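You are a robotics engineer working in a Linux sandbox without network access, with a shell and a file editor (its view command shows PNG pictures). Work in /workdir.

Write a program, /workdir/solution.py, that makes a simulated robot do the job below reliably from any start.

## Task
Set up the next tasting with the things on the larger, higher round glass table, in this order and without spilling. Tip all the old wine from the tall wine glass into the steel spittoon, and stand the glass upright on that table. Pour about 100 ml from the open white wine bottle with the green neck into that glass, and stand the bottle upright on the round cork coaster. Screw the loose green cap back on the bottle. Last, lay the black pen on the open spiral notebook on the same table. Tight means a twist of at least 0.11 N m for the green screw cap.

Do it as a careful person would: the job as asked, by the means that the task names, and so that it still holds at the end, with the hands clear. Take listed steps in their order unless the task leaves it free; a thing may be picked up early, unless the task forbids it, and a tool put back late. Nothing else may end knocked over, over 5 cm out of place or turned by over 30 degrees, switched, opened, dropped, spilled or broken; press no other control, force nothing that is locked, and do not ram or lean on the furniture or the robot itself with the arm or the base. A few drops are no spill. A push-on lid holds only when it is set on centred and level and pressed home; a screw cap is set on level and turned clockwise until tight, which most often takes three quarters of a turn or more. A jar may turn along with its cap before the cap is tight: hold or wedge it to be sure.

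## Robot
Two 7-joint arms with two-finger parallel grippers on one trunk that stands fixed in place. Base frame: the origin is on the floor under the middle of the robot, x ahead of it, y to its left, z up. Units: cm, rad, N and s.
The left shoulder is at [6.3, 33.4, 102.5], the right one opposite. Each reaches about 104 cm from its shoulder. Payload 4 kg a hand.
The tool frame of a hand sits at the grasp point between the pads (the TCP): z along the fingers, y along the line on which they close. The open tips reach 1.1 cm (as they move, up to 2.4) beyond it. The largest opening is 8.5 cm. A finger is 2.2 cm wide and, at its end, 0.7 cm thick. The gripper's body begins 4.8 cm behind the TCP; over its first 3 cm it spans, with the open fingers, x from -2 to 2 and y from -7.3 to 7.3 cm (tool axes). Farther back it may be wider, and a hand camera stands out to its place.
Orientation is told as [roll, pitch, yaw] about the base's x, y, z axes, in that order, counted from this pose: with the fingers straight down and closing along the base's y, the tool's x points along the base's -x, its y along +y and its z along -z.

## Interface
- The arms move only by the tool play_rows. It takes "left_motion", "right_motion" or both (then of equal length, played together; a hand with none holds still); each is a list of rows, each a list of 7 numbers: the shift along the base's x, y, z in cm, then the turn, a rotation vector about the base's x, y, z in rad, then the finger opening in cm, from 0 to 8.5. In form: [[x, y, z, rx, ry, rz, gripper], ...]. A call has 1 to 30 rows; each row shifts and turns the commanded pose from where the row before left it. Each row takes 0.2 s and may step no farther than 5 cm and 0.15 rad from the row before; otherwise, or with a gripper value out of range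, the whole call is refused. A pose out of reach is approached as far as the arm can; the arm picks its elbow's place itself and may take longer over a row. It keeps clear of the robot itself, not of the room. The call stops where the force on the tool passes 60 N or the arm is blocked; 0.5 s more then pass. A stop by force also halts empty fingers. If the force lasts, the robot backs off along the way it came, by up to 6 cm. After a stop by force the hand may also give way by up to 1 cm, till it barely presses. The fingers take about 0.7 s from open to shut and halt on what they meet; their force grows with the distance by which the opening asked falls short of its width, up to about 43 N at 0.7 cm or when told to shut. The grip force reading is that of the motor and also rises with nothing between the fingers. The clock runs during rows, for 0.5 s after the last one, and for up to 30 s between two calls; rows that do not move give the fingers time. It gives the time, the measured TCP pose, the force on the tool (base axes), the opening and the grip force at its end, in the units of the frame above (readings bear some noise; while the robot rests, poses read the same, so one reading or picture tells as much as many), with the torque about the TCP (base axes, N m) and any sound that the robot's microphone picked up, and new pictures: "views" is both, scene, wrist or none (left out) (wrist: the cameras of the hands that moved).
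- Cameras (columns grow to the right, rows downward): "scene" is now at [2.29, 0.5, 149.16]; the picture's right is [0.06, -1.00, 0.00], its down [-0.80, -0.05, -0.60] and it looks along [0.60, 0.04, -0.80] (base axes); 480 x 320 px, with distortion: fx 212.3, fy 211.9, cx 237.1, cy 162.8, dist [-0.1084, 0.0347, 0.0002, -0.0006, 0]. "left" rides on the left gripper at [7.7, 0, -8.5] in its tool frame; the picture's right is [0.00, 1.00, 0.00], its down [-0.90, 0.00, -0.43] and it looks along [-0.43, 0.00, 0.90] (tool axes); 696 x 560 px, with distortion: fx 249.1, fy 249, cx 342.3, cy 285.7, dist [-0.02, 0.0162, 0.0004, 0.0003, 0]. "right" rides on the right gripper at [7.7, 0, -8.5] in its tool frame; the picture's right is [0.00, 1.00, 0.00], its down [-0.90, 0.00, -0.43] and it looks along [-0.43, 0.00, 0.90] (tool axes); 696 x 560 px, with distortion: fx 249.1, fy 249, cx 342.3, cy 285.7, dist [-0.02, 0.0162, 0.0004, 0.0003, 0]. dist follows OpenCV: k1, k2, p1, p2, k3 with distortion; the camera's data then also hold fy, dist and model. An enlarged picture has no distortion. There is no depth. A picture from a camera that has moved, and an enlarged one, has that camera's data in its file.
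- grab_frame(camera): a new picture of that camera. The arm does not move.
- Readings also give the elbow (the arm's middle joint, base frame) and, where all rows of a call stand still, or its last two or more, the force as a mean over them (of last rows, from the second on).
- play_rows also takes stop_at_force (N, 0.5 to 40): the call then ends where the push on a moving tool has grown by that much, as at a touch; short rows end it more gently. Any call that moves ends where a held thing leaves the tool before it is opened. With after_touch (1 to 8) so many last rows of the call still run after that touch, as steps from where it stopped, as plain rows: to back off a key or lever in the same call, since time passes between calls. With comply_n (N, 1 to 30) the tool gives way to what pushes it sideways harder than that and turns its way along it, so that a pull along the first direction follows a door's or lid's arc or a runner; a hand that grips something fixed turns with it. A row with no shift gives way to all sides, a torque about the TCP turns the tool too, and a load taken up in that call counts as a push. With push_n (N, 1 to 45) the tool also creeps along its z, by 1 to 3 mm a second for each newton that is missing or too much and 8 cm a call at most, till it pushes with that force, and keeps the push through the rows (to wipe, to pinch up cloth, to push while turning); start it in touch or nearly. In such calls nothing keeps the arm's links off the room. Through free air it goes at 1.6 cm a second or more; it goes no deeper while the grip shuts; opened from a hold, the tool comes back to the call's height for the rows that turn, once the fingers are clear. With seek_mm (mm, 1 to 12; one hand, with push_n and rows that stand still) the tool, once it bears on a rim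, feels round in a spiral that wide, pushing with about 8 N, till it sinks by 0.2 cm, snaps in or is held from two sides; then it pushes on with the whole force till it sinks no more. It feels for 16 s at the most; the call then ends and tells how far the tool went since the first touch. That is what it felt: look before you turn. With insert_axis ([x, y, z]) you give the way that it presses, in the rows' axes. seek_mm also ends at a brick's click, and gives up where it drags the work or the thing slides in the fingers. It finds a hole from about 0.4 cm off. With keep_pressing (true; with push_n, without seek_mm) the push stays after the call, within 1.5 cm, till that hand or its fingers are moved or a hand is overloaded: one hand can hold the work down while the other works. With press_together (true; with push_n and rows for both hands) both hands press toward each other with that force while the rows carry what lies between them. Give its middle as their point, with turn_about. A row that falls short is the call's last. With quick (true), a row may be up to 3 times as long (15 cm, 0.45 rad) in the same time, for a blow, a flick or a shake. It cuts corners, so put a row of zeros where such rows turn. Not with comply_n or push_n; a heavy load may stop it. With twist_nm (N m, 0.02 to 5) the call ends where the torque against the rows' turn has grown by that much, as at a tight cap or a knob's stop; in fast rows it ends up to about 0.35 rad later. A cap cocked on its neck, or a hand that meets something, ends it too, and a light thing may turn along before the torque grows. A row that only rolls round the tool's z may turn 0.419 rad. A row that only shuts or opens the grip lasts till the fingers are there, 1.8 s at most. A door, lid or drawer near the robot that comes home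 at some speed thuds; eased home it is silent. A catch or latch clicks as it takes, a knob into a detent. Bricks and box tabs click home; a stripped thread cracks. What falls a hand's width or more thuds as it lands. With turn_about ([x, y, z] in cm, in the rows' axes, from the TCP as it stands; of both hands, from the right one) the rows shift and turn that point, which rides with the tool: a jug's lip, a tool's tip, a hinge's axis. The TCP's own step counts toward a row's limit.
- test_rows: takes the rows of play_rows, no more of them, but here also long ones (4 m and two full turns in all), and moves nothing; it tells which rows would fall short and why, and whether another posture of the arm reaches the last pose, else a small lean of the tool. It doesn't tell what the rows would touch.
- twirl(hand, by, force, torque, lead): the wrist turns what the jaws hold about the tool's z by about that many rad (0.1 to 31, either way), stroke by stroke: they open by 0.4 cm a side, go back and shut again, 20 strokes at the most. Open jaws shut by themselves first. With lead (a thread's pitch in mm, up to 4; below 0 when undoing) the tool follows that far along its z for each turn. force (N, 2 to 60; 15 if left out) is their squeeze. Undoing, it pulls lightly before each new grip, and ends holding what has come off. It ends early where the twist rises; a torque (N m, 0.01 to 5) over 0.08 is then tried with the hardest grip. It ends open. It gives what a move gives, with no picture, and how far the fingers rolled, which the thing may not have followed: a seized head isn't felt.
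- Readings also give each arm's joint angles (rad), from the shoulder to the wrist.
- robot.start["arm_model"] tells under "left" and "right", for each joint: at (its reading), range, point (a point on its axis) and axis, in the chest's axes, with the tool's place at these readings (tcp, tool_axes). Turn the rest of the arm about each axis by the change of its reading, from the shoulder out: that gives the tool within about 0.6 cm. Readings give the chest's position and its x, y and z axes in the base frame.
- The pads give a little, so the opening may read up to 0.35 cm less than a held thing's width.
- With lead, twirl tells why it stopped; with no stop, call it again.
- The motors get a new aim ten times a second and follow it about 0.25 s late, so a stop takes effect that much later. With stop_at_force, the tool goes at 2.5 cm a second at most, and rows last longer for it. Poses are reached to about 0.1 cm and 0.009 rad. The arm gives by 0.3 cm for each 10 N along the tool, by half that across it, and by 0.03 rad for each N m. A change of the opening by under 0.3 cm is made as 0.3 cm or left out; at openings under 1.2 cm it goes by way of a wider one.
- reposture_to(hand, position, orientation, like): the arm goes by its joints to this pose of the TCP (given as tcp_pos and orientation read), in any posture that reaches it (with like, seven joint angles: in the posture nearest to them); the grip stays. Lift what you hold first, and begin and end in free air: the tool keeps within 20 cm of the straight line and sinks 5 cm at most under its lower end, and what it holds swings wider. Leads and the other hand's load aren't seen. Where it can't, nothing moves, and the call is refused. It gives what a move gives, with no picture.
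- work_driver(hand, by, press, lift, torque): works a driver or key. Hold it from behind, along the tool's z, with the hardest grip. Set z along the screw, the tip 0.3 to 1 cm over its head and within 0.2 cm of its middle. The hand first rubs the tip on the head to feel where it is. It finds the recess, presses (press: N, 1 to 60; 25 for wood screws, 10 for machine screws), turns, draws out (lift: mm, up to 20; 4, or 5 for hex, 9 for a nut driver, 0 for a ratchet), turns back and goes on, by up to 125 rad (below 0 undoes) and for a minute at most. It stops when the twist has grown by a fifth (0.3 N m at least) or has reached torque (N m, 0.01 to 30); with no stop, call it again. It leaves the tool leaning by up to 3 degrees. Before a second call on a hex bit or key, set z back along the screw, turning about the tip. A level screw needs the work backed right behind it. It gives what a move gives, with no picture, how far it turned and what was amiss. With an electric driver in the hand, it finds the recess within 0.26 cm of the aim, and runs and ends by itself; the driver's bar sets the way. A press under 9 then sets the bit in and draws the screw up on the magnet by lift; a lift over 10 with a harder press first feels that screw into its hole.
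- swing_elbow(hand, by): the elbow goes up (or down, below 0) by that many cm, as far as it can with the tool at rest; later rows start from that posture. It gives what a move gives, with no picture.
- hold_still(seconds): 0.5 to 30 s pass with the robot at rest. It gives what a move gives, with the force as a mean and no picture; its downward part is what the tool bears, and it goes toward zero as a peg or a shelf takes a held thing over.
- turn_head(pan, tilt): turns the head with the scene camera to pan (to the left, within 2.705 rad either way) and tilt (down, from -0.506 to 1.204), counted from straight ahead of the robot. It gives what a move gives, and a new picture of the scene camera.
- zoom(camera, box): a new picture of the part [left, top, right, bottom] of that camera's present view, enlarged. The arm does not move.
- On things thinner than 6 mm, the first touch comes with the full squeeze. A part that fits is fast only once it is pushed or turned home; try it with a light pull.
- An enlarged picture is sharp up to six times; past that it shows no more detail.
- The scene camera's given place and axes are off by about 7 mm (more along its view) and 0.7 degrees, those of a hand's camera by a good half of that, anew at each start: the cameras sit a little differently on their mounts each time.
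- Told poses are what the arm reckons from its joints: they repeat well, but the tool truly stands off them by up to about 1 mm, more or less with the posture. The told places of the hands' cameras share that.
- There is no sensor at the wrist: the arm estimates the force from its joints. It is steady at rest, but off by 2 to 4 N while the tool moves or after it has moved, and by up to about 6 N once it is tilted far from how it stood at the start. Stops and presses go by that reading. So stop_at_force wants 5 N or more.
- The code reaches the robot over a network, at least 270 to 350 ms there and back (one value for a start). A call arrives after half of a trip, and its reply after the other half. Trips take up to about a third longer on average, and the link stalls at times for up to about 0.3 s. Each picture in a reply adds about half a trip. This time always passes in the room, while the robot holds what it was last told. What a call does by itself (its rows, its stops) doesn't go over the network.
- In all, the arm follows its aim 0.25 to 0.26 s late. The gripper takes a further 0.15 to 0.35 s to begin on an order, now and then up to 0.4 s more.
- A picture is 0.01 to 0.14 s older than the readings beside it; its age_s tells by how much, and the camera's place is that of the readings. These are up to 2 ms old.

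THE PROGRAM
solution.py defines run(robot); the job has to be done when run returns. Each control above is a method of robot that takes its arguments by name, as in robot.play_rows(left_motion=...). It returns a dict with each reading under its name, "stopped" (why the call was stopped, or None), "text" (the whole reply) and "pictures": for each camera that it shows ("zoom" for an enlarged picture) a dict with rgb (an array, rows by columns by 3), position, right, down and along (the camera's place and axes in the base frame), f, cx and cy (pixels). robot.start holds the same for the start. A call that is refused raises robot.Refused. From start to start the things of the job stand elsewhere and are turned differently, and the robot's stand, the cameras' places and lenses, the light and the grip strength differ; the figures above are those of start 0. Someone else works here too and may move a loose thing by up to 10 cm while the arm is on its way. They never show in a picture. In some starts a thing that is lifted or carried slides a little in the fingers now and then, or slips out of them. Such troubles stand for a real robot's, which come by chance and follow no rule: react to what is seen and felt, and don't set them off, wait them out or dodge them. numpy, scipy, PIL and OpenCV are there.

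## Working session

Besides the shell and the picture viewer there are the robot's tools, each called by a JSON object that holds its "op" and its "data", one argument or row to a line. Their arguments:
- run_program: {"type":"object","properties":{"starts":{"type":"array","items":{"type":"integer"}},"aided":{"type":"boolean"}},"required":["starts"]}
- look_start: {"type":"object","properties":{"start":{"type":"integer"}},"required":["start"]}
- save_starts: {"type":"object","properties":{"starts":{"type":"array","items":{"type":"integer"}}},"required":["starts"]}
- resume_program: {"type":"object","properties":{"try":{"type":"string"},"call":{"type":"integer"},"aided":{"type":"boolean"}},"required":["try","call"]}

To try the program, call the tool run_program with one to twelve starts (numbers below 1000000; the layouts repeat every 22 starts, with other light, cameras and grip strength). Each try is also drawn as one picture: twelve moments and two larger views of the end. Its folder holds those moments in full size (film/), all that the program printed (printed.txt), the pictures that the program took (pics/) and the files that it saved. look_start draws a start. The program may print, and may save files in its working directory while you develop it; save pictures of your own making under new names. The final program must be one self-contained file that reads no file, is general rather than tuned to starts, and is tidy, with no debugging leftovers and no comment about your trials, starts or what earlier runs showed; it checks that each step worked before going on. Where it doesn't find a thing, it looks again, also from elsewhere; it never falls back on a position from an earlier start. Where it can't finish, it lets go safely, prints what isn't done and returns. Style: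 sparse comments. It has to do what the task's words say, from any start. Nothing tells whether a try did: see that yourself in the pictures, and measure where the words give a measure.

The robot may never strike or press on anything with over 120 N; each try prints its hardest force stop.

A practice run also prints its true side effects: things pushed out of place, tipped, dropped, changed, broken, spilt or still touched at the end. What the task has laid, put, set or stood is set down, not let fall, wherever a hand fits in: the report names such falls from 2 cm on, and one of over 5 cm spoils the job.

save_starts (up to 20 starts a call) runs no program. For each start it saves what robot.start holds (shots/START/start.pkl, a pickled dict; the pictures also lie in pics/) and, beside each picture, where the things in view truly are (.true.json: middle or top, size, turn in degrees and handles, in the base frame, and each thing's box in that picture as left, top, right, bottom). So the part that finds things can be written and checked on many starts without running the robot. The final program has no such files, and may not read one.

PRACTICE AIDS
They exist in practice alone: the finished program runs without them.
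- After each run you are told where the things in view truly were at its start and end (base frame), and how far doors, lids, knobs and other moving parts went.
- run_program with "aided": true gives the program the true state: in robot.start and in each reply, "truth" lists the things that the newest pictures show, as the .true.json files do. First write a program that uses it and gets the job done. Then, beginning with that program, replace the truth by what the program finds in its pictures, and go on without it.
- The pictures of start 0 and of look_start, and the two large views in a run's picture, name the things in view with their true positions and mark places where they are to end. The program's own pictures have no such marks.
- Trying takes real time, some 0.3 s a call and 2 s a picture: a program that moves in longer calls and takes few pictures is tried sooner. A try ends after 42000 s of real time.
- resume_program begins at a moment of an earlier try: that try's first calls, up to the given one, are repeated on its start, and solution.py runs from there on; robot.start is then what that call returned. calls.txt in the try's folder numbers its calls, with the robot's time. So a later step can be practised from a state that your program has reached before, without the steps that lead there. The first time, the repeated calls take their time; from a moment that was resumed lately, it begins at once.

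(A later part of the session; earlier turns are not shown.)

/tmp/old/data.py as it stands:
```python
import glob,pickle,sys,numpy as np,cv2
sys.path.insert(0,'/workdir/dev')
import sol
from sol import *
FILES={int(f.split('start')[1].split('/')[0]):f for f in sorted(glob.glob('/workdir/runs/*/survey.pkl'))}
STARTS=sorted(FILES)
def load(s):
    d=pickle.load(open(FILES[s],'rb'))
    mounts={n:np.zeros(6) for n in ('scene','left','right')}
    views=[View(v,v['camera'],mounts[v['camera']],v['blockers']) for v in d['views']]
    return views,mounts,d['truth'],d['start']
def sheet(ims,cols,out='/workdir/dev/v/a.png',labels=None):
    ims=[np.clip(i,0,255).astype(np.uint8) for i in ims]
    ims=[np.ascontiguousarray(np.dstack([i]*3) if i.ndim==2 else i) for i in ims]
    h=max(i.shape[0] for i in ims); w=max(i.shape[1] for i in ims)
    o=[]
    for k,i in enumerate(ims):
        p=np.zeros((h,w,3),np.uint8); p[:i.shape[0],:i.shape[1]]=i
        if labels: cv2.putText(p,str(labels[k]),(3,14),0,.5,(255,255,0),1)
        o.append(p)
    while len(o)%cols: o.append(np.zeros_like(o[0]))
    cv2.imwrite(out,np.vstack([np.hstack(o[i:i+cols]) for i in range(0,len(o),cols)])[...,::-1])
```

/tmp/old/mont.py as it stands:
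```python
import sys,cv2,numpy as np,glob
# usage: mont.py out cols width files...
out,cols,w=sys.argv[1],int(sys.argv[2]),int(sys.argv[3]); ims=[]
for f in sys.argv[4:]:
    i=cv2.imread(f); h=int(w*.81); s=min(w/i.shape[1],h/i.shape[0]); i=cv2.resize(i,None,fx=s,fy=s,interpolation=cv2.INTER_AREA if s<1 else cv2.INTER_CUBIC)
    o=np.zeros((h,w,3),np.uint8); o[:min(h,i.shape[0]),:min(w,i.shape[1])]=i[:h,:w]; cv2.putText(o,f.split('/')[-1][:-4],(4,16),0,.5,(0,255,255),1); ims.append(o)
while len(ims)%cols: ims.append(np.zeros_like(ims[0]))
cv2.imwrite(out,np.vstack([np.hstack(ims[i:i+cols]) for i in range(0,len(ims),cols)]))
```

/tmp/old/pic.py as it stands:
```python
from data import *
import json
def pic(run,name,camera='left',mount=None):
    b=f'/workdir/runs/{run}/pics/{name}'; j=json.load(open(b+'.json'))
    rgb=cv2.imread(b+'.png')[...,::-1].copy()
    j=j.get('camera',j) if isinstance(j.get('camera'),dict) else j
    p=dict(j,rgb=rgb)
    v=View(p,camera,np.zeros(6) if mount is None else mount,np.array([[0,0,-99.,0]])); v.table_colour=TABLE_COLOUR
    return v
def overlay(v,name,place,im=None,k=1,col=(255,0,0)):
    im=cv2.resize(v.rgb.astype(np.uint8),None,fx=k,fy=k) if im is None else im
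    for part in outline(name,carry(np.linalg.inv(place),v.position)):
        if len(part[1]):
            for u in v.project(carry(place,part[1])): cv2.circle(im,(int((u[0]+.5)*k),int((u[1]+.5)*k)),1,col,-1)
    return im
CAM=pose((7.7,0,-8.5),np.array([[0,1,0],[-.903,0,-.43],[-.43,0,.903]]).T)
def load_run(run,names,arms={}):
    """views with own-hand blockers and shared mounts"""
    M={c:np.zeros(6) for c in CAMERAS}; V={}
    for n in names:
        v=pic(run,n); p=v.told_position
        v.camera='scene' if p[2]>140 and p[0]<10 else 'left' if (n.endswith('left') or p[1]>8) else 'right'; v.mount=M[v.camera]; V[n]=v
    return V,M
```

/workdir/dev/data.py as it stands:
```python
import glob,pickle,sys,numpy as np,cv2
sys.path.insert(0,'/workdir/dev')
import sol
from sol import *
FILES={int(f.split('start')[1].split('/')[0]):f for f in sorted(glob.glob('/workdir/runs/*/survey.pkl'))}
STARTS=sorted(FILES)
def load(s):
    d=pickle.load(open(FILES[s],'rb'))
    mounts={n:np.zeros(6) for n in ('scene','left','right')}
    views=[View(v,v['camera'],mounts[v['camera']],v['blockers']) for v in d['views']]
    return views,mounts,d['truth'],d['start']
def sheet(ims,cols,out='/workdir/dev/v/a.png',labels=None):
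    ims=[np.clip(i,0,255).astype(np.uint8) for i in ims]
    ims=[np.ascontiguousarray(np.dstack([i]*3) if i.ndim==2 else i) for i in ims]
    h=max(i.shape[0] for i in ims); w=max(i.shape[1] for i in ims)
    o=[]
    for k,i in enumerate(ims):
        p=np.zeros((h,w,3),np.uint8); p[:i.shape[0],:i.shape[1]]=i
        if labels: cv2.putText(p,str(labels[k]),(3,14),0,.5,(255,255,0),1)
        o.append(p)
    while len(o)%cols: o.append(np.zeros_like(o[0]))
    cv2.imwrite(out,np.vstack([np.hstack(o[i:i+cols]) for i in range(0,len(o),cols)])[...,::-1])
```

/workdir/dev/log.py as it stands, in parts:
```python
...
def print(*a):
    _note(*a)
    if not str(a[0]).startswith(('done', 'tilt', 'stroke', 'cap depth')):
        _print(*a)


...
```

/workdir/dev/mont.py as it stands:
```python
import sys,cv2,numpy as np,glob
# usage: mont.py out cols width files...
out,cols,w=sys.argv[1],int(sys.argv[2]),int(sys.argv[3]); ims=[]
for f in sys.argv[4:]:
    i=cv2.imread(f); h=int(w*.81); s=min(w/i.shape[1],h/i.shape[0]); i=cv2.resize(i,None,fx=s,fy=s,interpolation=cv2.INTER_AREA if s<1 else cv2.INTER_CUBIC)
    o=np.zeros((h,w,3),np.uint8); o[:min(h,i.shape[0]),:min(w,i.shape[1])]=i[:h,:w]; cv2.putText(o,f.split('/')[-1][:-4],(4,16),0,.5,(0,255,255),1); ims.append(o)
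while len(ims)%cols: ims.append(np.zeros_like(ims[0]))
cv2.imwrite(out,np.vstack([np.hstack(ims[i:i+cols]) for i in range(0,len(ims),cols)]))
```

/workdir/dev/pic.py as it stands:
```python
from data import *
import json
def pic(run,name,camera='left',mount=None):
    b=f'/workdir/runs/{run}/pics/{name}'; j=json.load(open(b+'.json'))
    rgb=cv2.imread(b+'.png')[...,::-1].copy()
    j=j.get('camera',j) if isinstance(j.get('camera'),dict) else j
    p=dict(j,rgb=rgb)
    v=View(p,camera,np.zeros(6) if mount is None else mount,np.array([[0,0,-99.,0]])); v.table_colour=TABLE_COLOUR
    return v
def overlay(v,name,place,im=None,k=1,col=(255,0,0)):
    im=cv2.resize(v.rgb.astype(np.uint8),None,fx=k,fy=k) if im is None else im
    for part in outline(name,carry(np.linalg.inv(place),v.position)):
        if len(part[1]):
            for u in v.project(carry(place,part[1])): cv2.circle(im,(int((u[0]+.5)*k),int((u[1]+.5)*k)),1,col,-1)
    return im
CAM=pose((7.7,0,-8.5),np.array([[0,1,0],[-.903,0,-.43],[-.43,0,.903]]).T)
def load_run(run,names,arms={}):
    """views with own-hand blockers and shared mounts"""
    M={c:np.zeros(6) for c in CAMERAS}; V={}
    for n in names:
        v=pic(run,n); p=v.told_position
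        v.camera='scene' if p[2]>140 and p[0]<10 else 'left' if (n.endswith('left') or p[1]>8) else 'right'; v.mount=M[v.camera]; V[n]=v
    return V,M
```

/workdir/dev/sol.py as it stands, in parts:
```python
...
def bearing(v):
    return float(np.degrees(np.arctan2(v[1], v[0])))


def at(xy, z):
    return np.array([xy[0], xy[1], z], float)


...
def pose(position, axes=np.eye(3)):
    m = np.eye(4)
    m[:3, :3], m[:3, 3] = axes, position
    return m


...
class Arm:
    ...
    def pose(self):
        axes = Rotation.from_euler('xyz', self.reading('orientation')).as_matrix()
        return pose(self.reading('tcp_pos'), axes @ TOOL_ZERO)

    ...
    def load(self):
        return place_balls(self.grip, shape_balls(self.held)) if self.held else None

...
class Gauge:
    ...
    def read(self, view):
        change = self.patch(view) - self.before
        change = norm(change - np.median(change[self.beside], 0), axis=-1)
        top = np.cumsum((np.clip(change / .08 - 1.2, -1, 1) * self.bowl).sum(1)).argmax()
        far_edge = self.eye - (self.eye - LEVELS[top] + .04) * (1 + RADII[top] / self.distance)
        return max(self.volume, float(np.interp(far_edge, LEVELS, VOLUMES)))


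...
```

View /workdir/runs/028_start142/film.png

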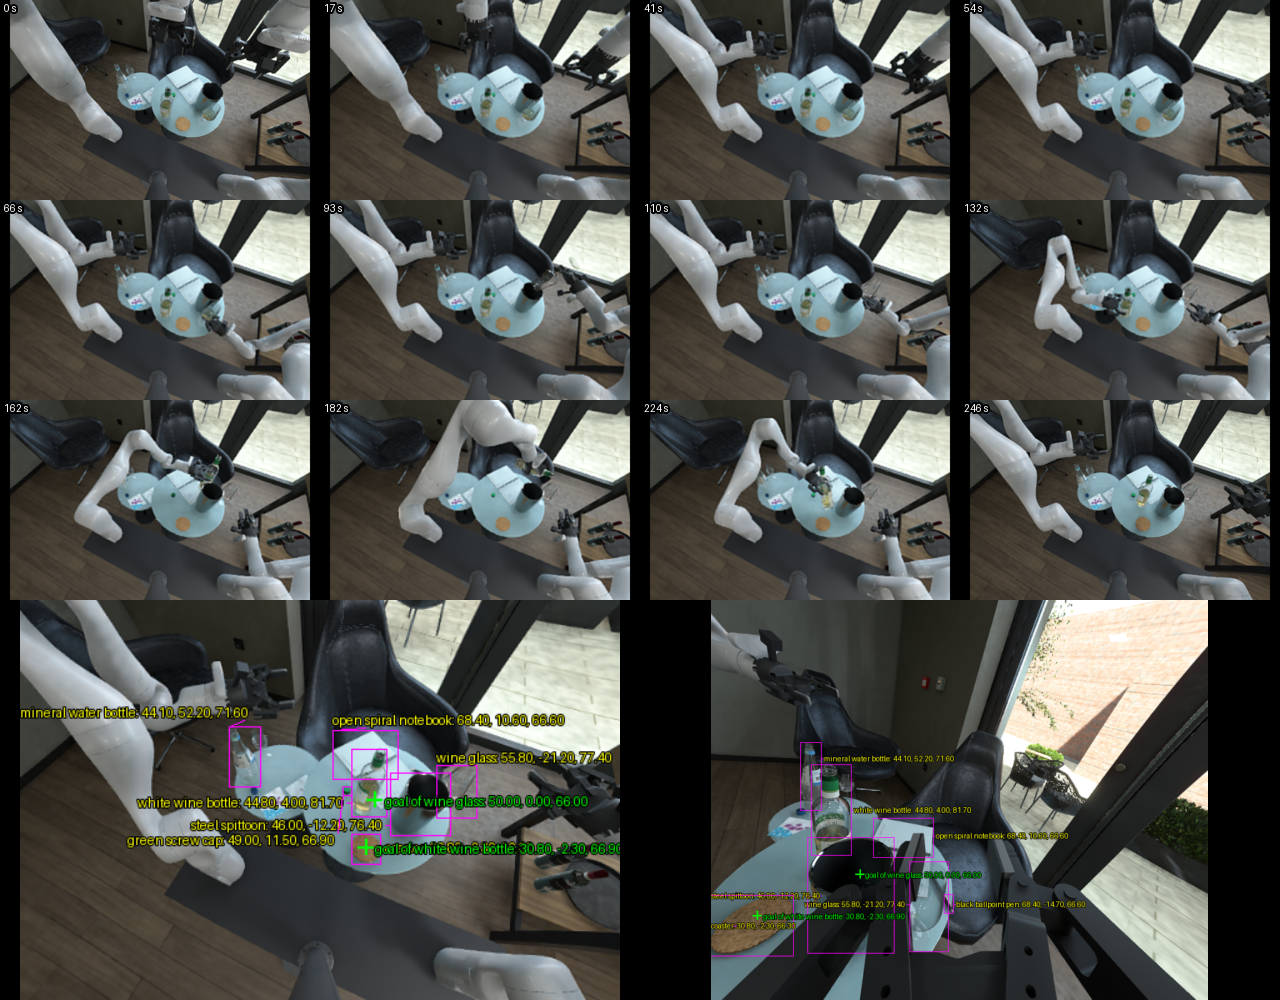

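```bash
cd /workdir/runs/028_start142/pics && ls *.png | sed -n 38,100p | tr '\n' ' '; python3 - <<'E'
import glob,json
for f in sorted(glob.glob('*.json')):
    if 100<=int(f[:3])<=160:
        j=json.load(open(f)); print(f[:-5],j['position'],j['f'],j['cx'],j['cy'])
E
```

```text
077_zoom.png 078_zoom.png 079_zoom.png 080_zoom.png 081_right.png 085_zoom.png 086_left.png 087_right.png 088_zoom.png 089_zoom.png 094_zoom.png 095_left.png 096_right.png 103_zoom.png 104_left.png 105_right.png 107_zoom.png 108_zoom.png 109_zoom.png 110_zoom.png 113_zoom.png 115_zoom.png 117_zoom.png 119_zoom.png 121_zoom.png 123_zoom.png 125_zoom.png 128_zoom.png 130_zoom.png 132_zoom.png 134_zoom.png 136_zoom.png 138_zoom.png 141_zoom.png 143_zoom.png 145_zoom.png 147_zoom.png 149_zoom.png 151_zoom.png 153_zoom.png 156_zoom.png 161_zoom.png 162_left.png 163_right.png 164_zoom.png 165_left.png 168_zoom.png 169_left.png 170_right.png 103_zoom [0.63, 2.65, 147.93] 418.7 106.2 185.7
104_left [63.7, 1.21, 90.23] 249.1 342.3 285.7
105_right [35.06, -28.77, 81.04] 249.1 342.3 285.7
107_zoom [35.06, -28.77, 81.04] 393.9 449.9 452.1
108_zoom [0.63, 2.65, 147.93] 1104.2 -370.3 222.6
109_zoom [35.06, -28.77, 81.04] 463.6 204.7 532.8
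110_zoom [0.63, 2.65, 147.93] 1110.9 -293.4 415.7
113_zoom [35.06, -28.77, 81.04] 487.5 229.1 524.5
115_zoom [35.06, -28.76, 81.04] 487.5 229.1 524.5
117_zoom [35.06, -28.77, 81.04] 487.5 229.1 524.5
119_zoom [35.06, -28.77, 81.04] 487.5 229.1 523.5
121_zoom [35.06, -28.77, 81.04] 487.5 229.1 524.5
123_zoom [35.06, -28.76, 81.04] 487.5 229.1 522.5
125_zoom [35.06, -28.77, 81.04] 487.5 229.1 524.5
128_zoom [35.06, -28.77, 81.04] 487.5 229.1 522.5
130_zoom [35.06, -28.77, 81.04] 487.5 229.1 524.5
132_zoom [35.06, -28.77, 81.04] 487.5 229.1 524.5
134_zoom [35.06, -28.76, 81.04] 487.5 229.1 522.5
136_zoom [35.06, -28.77, 81.04] 487.5 229.1 524.5
138_zoom [35.06, -28.77, 81.04] 487.5 229.1 524.5
141_zoom [35.06, -28.76, 81.04] 487.5 229.1 523.5
143_zoom [35.06, -28.76, 81.04] 487.5 229.1 523.5
145_zoom [35.06, -28.77, 81.04] 487.5 229.1 523.5
147_zoom [35.06, -28.77, 81.04] 487.5 229.1 524.5
149_zoom [35.06, -28.77, 81.04] 487.5 229.1 524.5
151_zoom [35.06, -28.77, 81.04] 487.5 229.1 524.5
153_zoom [35.06, -28.77, 81.04] 487.5 229.1 524.5
156_zoom [35.06, -28.76, 81.04] 487.5 229.1 523.5
```

```bash
cd /workdir && python3 dev/mont.py dev/v/a.png 4 480 $(for n in 107 109 110 113 123 132 138 143 147 151 153 156; do echo runs/028_start142/pics/${n}_zoom.png; done)
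```

```text
(no output)
```

View /workdir/dev/v/a.png

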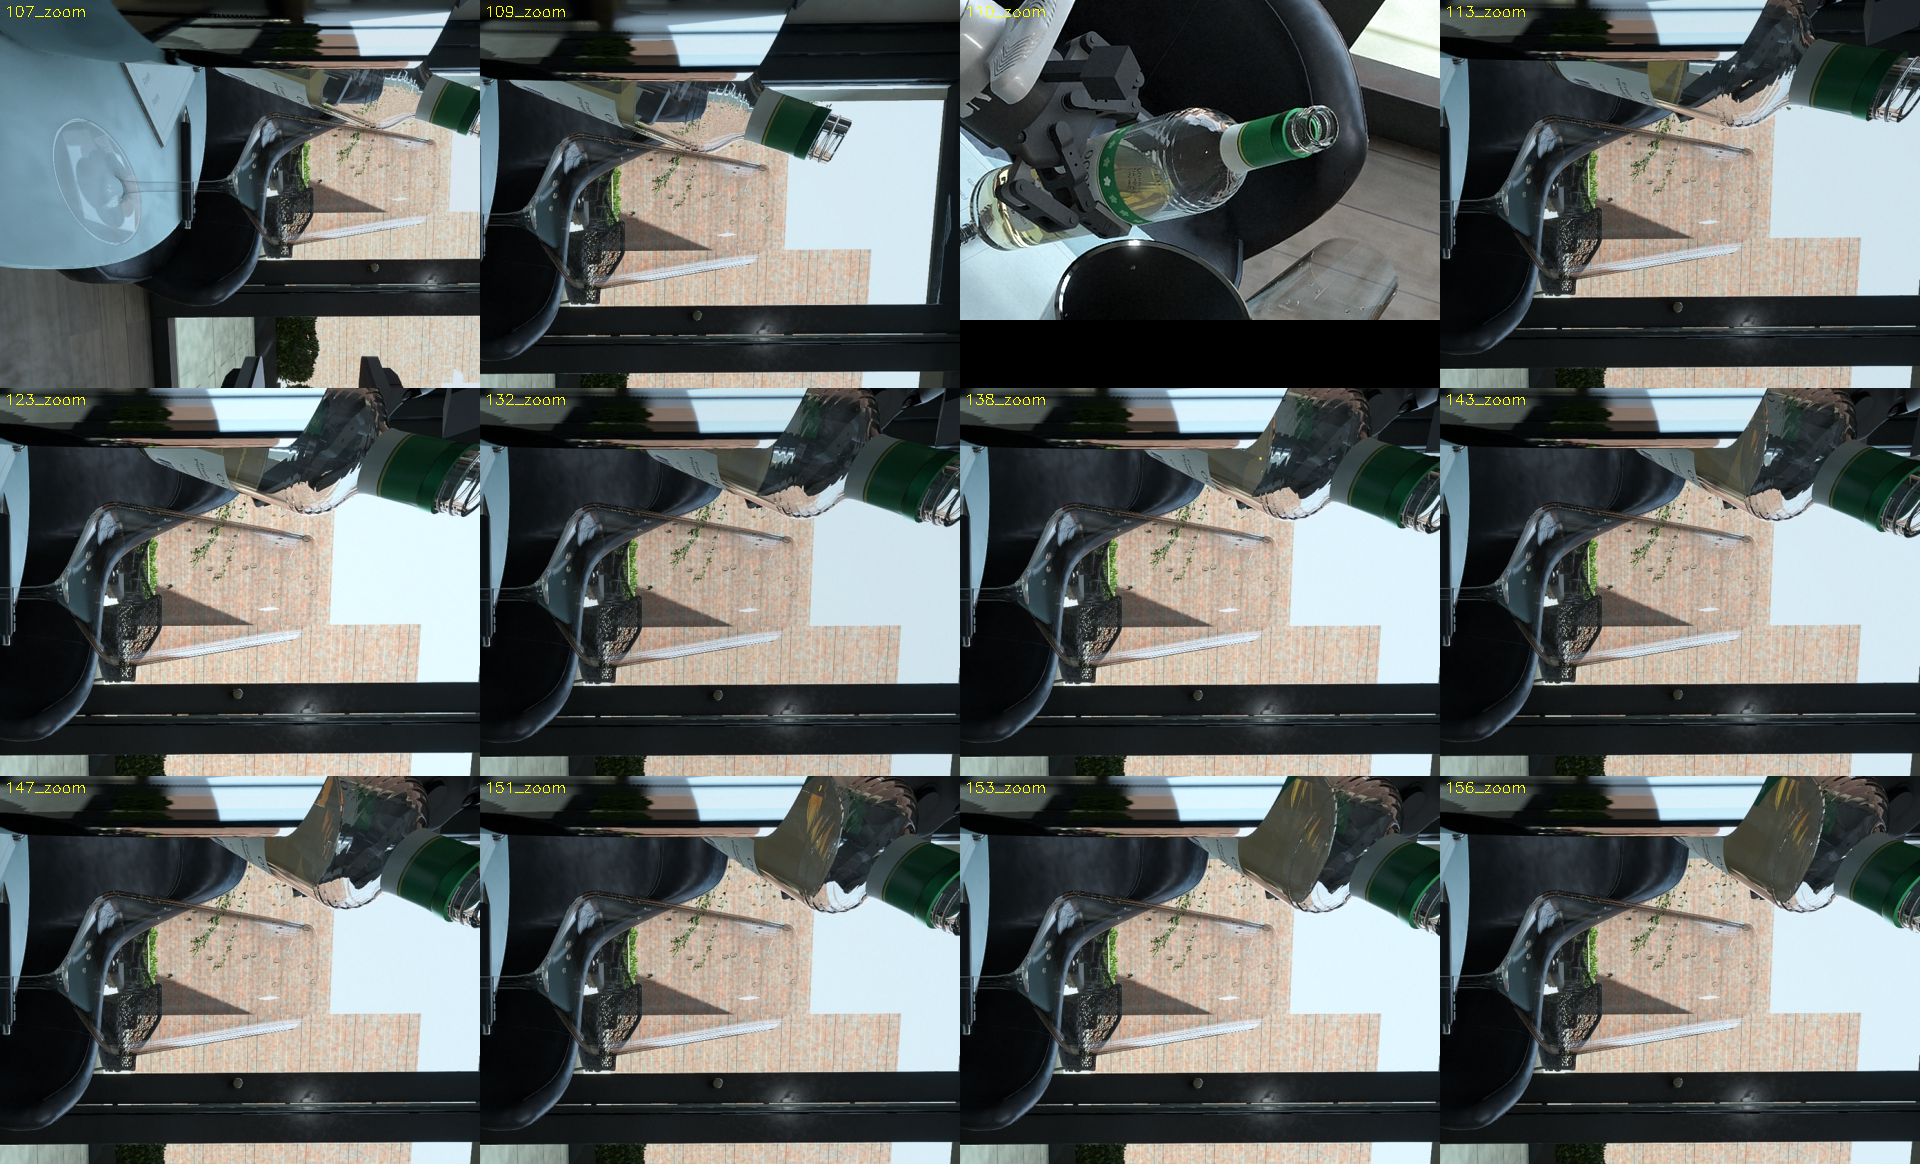

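```bash
cd /workdir/dev && cat > g17.py <<'E'
from pic import *
run='028_start142'
for n in ('086_left','095_left','104_left','162_left','165_left','169_left'):
    v=pic(run,n); tool=pose(v.told_position,v.told_axes.T)@inv(CAM)
    print(n,'tcp',tool[:3,3].round(1),'z',tool[:3,2].round(2),'yaw %.0f'%bearing(tool[:3,2]),'x',tool[:3,0].round(2))
E
python3 g17.py; cd ..; python3 dev/mont.py dev/v/a.png 3 560 $(for n in 095_left 104_left 162_left 165_left 103_zoom 161_zoom; do echo runs/028_start142/pics/${n}.png; done); cat dev/fake.py
```

```text
086_left tcp [31.4 20.3 78.1] z [ 0.17 -0.99 -0.  ] yaw -80 x [ 0. -0.  1.]
095_left tcp [32.2 12.1 81.5] z [ 0.17 -0.99 -0.  ] yaw -80 x [-0. -0.  1.]
104_left tcp [63.7 -7.2 82.5] z [-0.   -1.   -0.01] yaw -90 x [-0.   -0.01  1.  ]
162_left tcp [45.3  4.  84.2] z [-0.41 -0.91 -0.01] yaw -114 x [-0.01 -0.01  1.  ]
165_left tcp [45.3  4.  84.2] z [-0.41 -0.91 -0.01] yaw -114 x [-0.01 -0.01  1.  ]
169_left tcp [44.7  3.8 84.2] z [-0.36 -0.84 -0.41] yaw -113 x [-0.16 -0.38  0.91]
# kinematic stand-in for the robot: tests planning only
from cal import *
import traceback
class Fake:
    class Refused(Exception): pass
    def __init__(s,start): s.start=start; s.r={k:v for k,v in start.items()}; s.job=None; s.calls=0; s.width=None
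    def setq(s,h,q):
        m=s.job.arms[h].posture_pose(q); s.r=dict(s.r); s.r[h+'_tcp_pos']=m[:3,3]; s.r[h+'_orientation']=euler(m[:3,:3]); s.r[h+'_joint angles']=q
        s.r[h+" joints allow a turn about the tool's z of"]=[3.1-q[6],q[6]+3.1]
    def keys(s,h,rows):
        m=s.job.arms[h].aim; K=[m]
        for r in rows: m=pose(m[:3,3]+r[:3],Rotation.from_rotvec(r[3:6]).as_matrix()@m[:3,:3]); K.append(m)
        return K
    def play_rows(s,left_motion=None,right_motion=None,stop_at_force=None,**k):
        h='left' if left_motion else 'right'; rows=left_motion or right_motion; a=s.job.arms[h]; s.calls+=1
        assert len(rows)<=30 and all(np.linalg.norm(r[:3])<=5 and np.linalg.norm(r[3:6])<=(.419 if abs(unit(np.array(r[3:6])+1e-12)@a.aim[:3,2])>.999 else .15)+1e-6 for r in rows),rows
        K=s.keys(h,rows); stopped=None
        if stop_at_force and stop_at_force!=6 and a.held:
            z={'glass':66,'bottle':66.6,'cap':97.0,'spittoon':66}[a.held]
            z-=.7*(a.held=='cap'); n=[i for i,m in enumerate(K) if (m@a.grip)[2,3]<z]
            if n: K=K[:n[0]+1]; stopped='as was asked'
        q,e=a.linkage.follow(a.joints,[trace(K+[K[-1]])]); s.setq(h,q[0,-1])
        if e.max()>.01: print('   !! lag',e.max().round(3))
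        s.r[h+'_finger_gap']=rows[-1][6] or (a.width if a.held else s.width); s.r["time_s"]+=sum(max(.2,np.linalg.norm(r[:3])/2.5*bool(stop_at_force)) for r in rows)+.85; s.r['stopped']=stopped
        return s.r
    def test_rows(s,**k): return {'text':'every row is in reach'}
    def hold_still(s,seconds): return s.r
    def reposture_to(s,hand,position,orientation,like): s.calls+=1; d=np.abs(s.job.arms[hand].joints-like).max(); s.setq(hand,np.array(like)); s.r['stopped']=None; s.r['time_s']+=.85+d/.33; return s.r
def mock(s,verbose=True,edit=None):
    V,sc,th=calibrated(s); st=load(s)[3]; f=Fake(st); job=f.job=Tasting(f); S=job.scene
    S.places=dict(sc.places); t=th['black ballpoint pen']; S.places['pen']=pose(at(t['centre'],66),turn(UP,t['yaw']+90))
    if sc.ink(V)<0: S.places['notebook']=rolled(S.places['notebook'],180)
    if edit: edit(S)
    S.watch=S.overview=lambda *a:[]; S.inspect=lambda *a,**k:[types.SimpleNamespace(camera='scene',drift=0)]; S.in_hand=S.confirm=S.find=lambda *a,**k:True; S.close_up=lambda *a:[]
    job.side_view=lambda d:None
    def dose(arm,tilted,drift): arm.move(*[tilted(t) for t in (80,92)]); job.poured=100; f.tp=f.r['time_s']
    job.dose=dose; cnt=[0]; L=np.random.rand(40,40)
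    def label(): cnt[0]+=1; return L if cnt[0]<4 else np.random.rand(40,40)
    job.label=label
    take=job.take
    def take2(arm,name,*a,**k): f.width=GRASPS[name][1]; return take(arm,name,*a,**k)
    job.take=take2
    begin=job.planner.begin; log=[]
    def begin2(arm,options,what,*a,**k):
        t0=time.process_time(); o=begin(arm,options,what,*a,**k); log.append(f'{what.split()[-1][:3]}{arm.name[0].upper()}:{o.cost:.0f}'+('' if a or 'place' in what or what in('the glass','the spittoon') else '*')); return o
    job.planner.begin=begin2
    job.go_above(0); t0=time.process_time(); f.tp=0
    sol.print=lambda *a:log.append('\n    '+' '.join(map(str,a))) if a[0].startswith('Setback') else None
    for step,_ in job.steps()[1:]:
        r=job.attempt(step,3)
        if r: log.append(f'\n    FAIL {step.__name__}: {r}'); break
    g=S.places.get('glass')
    print(s,f'{time.process_time()-t0:.0f}s calls {f.calls} t{f.tp:.0f}+{f.r["time_s"]-f.tp:.0f}',(g[:2,3]-S.spot('table')[:2]).round() if g is not None else '',' '.join(log),flush=True)
    return job
if __name__=='__main__':
    for s in [int(a) for a in sys.argv[1:]] or STARTS: mock(s)
```

View /workdir/dev/v/a.png

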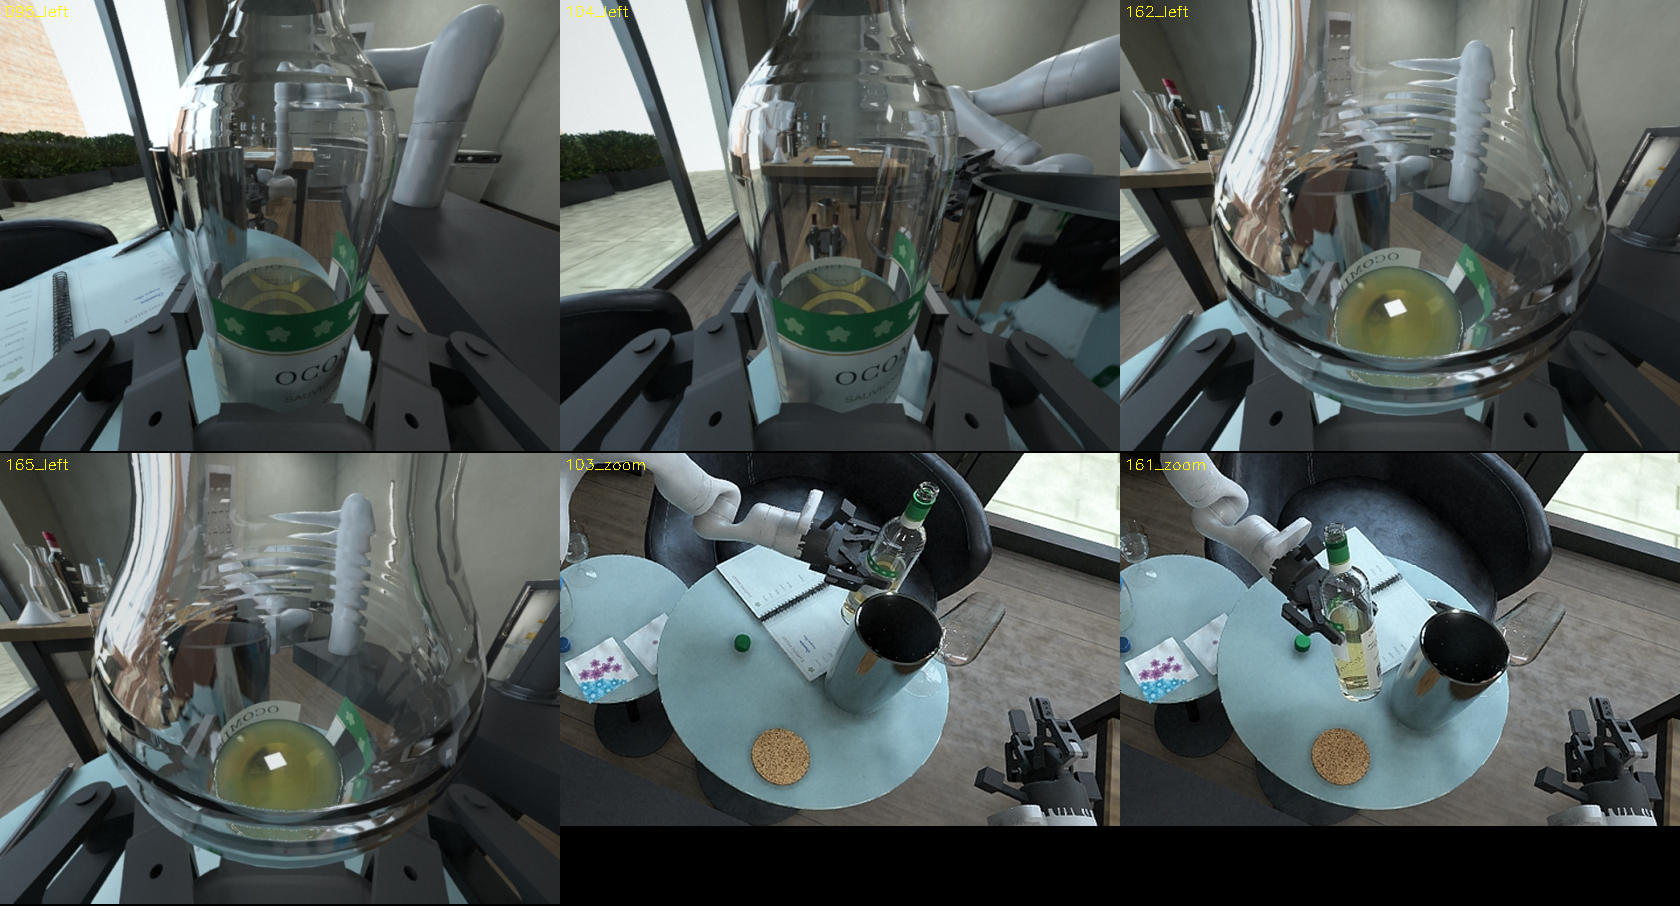

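```bash
cd /workdir/dev && cp -r src src_bak_028 && cat > g18.py <<'E'
from pic import *
import os
# skew actually used in the real runs: left hand's yaw at the upright pose against the way to the glass
G={'026_start132':(48.5,-19),'026_start133':(39.2,-6.1),'026_start134':(48.5,-9),'026_start135':(50.2,-10.5),'027_start136':(42.1,-2.1),'027_start137':(37.3,-12.1),'027_start138':(47.1,-17.3),'027_start139':(46.9,-8.7),'027_start140':(31.1,-10.2),'027_start141':(31.1,-5.4),'028_start142':(55.8,-21.2),'028_start143':(35.5,-18.3),'028_start144':(42.2,-17.1),'028_start145':(29.9,-3.1),'028_start146':(50,-15.5),'028_start147':(40.9,-15.1)}
for run,g in G.items():
    out=[]
    for f in sorted(os.listdir(f'/workdir/runs/{run}/pics')):
        if f.endswith('left.json'):
            v=pic(run,f[:-5]); t=pose(v.told_position,v.told_axes.T)@inv(CAM); d=at(g,0)-at(t[:2,3],0)
            if t[2,0]>.97 and 15.3<norm(d)<16.8 and 82<t[2,3]<83.2: out.append((f[:3],round(bearing(d)),round(bearing(t[:3,2])-bearing(d))))
    print(run,out)
E
python3 g18.py; cat ../runs/028_start145/calls.txt | sed -n 60,260p | awk '{printf "%s:%s:%s ",$1,$2,substr($4,1,4)}'; echo; cat ../runs/028_start143/calls.txt | sed -n 25,75p | awk '{printf "%s:%s:%s ",$1,$2,substr($4,1,4)}'
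```

```text
026_start132 [('103', -109, 71), ('169', -109, 71)]
026_start133 [('105', -143, 89), ('159', -143, 89)]
026_start134 [('104', -109, 51), ('155', -109, 51)]
026_start135 [('104', -108, 70), ('157', -108, 70)]
027_start136 [('103', -120, 50), ('158', -120, 50)]
027_start137 [('108', -120, 50), ('162', -120, 50)]
027_start138 [('103', -121, 71), ('163', -121, 71)]
027_start139 [('103', -109, 50), ('156', -109, 51)]
027_start140 [('104', -133, 31), ('164', -133, 31)]
027_start141 [('104', -132, 30), ('165', -132, 30)]
028_start142 [('104', -119, 29)]
028_start143 [('121', -133, 31), ('179', -133, 32)]
028_start144 [('104', -120, 70), ('159', -120, 70)]
028_start145 [('108', -145, 51), ('169', -145, 51)]
028_start146 [('103', -108, 69), ('165', -108, 69)]
028_start147 [('104', -132, 90), ('157', -132, 90)]
60:129.0:play 61:130.8:play 62:132.9:play 63:133.2:zoom 64:133.7:zoom 65:134.2:zoom 66:134.8:zoom 67:135.3:zoom 68:135.8:grab 69:136.9:test 70:142.3:play 71:142.7:zoom 72:143.2:grab 73:143.7:grab 74:144.5:zoom 75:145.1:zoom 76:147.9:play 77:150.0:play 78:152.1:play 79:152.4:zoom 80:152.9:grab 81:153.5:grab 82:154.4:test 83:158.4:play 84:158.9:test 85:166.2:play 86:166.5:zoom 87:167.1:grab 88:167.6:grab 89:170.8:play 90:171.1:zoom 91:171.7:zoom 92:172.2:zoom 93:172.7:zoom 94:177.3:play 95:177.7:zoom 96:178.9:play 97:179.3:zoom 98:180.5:play 99:180.8:zoom 100:182.1:play 101:182.4:zoom 102:183.7:play 103:184.0:zoom 104:185.2:play 105:185.6:zoom 106:186.8:play 107:187.2:zoom 108:188.5:play 109:188.8:zoom 110:190.1:play 111:190.4:zoom 112:191.7:play 113:192.0:zoom 114:193.3:play 115:193.6:zoom 116:194.8:play 117:195.2:zoom 118:196.4:play 119:196.8:zoom 120:198.0:play 121:198.3:zoom 122:199.6:play 123:199.9:zoom 124:201.2:play 125:201.5:zoom 126:202.7:play 127:203.1:zoom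 128:204.3:play 129:204.7:zoom 130:205.9:play 131:206.2:zoom 132:207.9:play 133:209.7:hold 134:210.1:zoom 135:211.3:play 136:212.4:play 137:212.7:zoom 138:214.1:play 139:216.0:hold 140:216.3:zoom 141:221.0:play 142:221.3:zoom 143:221.8:grab 144:222.3:grab 145:223.6:test 146:227.8:play 147:228.1:zoom 148:228.6:grab 149:229.2:grab 150:229.9:zoom 151:230.4:zoom 152:234.0:play 153:235.9:play 154:237.9:play 155:238.2:zoom 156:238.8:zoom 157:239.3:zoom 158:239.9:zoom 159:240.4:grab 160:240.9:grab 161:241.8:test 162:242.9:play 163:243.2:zoom 164:243.8:grab 165:244.3:grab 166:245.0:zoom 167:245.5:zoom 168:248.5:play 169:250.6:play 170:252.6:play 171:253.0:zoom 172:253.5:grab 173:254.0:grab 174:255.3:test 175:256.3:play 176:256.6:zoom 177:257.2:grab 178:257.7:grab 179:258.4:zoom 180:258.9:zoom 181:262.7:play 182:264.2:play 183:266.2:play 184:266.6:zoom 185:267.1:zoom 186:267.6:zoom 187:268.2:test 188:271.5:play 189:274.9:play 190:280.1:repo 191:285.6:repo 192:288.5:play 193:292.3:play 194:297.9:repo 195:303.3:repo 196:306.2:play 197:306.6:zoom 198:307.1:zoom 199:307.6:zoom 200:308.5:test 201:312.1:play 202:312.5:zoom 203:313.0:grab 204:313.5:zoom 205:314.3:zoom 206:314.8:zoom 207:317.9:play 208:319.6:play 209:321.4:play 210:322.5:test 211:328.6:play 212:329.0:zoom 213:329.5:zoom 214:331.6:play 215:332.6:play 216:337.5:play 217:345.9:play 218:346.3:zoom 219:346.8:zoom 220:350.8:play 221:351.1:zoom 222:351.6:zoom 223:353.7:play 224:358.2:play 225:360.3:play 226:364.1:play 227:364.4:zoom 228:365.0:zoom 229:367.2:play 230:369.1:play 231:374.7:play 232:375.1:zoom 233:375.6:zoom 234:376.1:zoom 235:379.4:play 236:382.0:test 237:386.9:play 238:387.2:zoom 239:387.8:grab 240:388.3:zoom 241:389.1:zoom 242:391.7:play 243:393.4:play 244:395.3:play 245:396.2:test 246:402.2:play 247:402.6:zoom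 248:403.1:grab 249:403.6:zoom 250:404.3:zoom 251:404.9:zoom 252:407.3:play 253:408.8:play 254:410.8:play 255:411.2:zoom 256:418.2:play 257:419.4:play 258:419.8:zoom 259:420.3:zoom 260:420.8:zoom 
25:62.1:zoom 26:62.5:zoom 27:65.3:play 28:67.2:play 29:69.1:play 30:69.4:zoom 31:69.8:zoom 32:70.3:grab 33:71.9:test 34:77.3:play 35:77.6:zoom 36:78.1:zoom 37:78.6:grab 38:79.2:grab 39:79.7:zoom 40:80.4:zoom 41:80.9:zoom 42:81.3:grab 43:82.3:zoom 44:82.7:zoom 45:83.2:grab 46:84.2:test 47:85.2:play 48:85.5:zoom 49:86.0:zoom 50:86.5:grab 51:87.1:grab 52:87.5:zoom 53:88.2:zoom 54:88.7:zoom 55:89.2:zoom 56:93.8:play 57:100.6:play 58:102.0:play 59:105.3:hold 60:111.3:play 61:111.6:zoom 62:112.0:zoom 63:112.5:grab 64:113.1:grab 65:113.5:zoom 66:116.2:test 67:121.8:play 68:124.2:play 69:124.5:zoom 70:125.0:zoom 71:125.4:grab 72:129.7:play 73:131.3:play 74:133.3:play 75:133.6:zoom 
```

View /workdir/runs/028_start145/film.png

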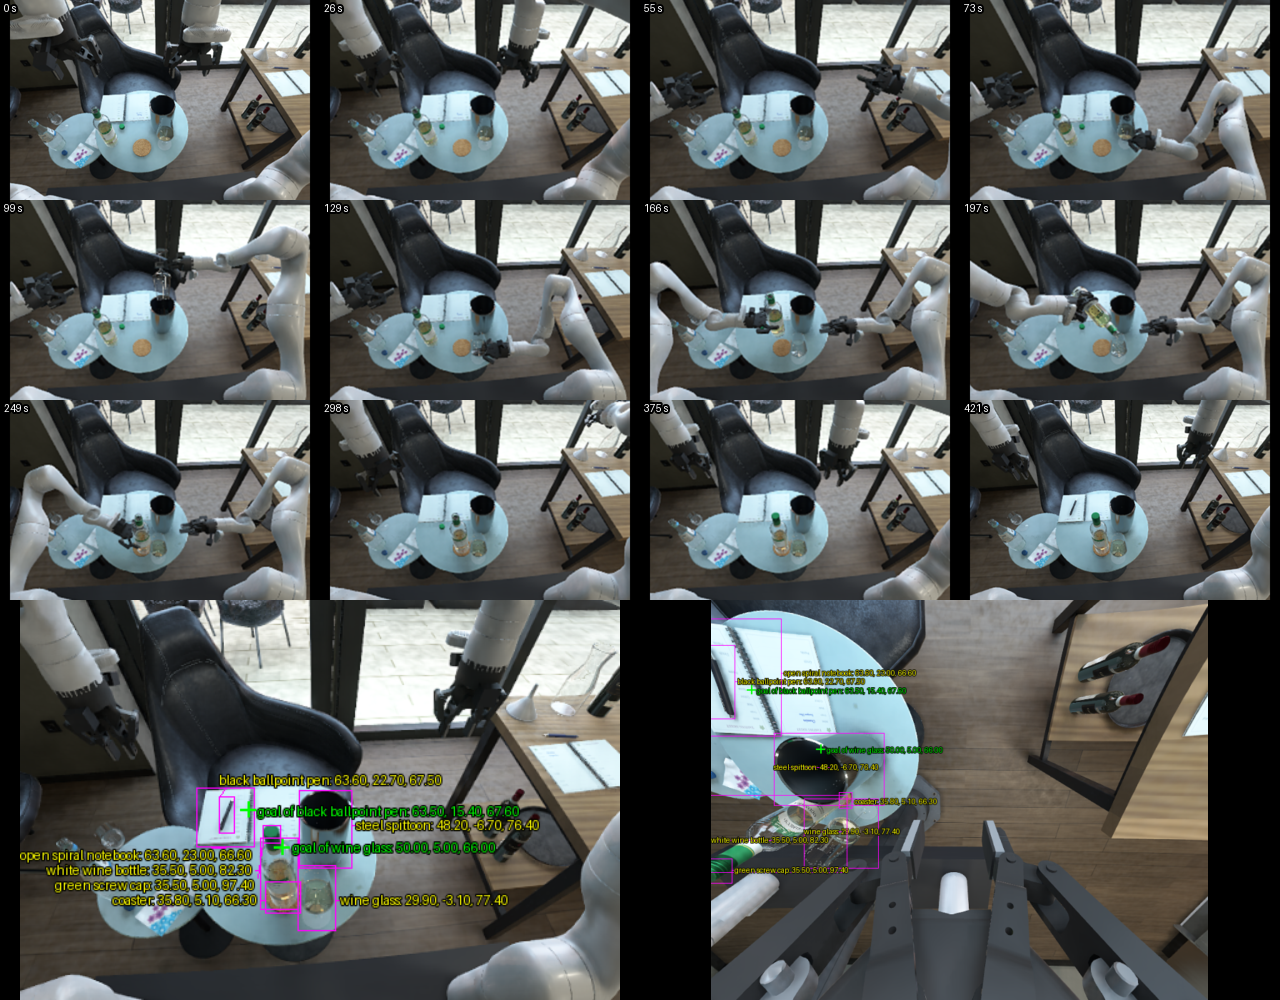

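```bash
cd /workdir/dev && cat > g19.py <<'E'
exec(open('g18.py').read().split('for run,g')[0])
ims=[];lab=[]
for run,g in G.items():
    out=[]
    for f in sorted(os.listdir(f'/workdir/runs/{run}/pics')):
        if f.endswith('left.json'):
            v=pic(run,f[:-5]); t=pose(v.told_position,v.told_axes.T)@inv(CAM); d=at(g,0)-at(t[:2,3],0)
            if t[2,0]>.97 and 15.3<norm(d)<16.8 and 82<t[2,3]<83.2: out.append((v,round(bearing(t[:3,2])-bearing(d))))
    for v,s in (out[0],out[-1]):
        ims.append(cv2.resize(v.rgb[:520,150:540],None,fx=.5,fy=.5,interpolation=cv2.INTER_AREA)); lab.append(f'{run[-3:]} s{s}')
sheet(ims,8,labels=lab)
E
python3 g19.py
```

```text
(no output)
```

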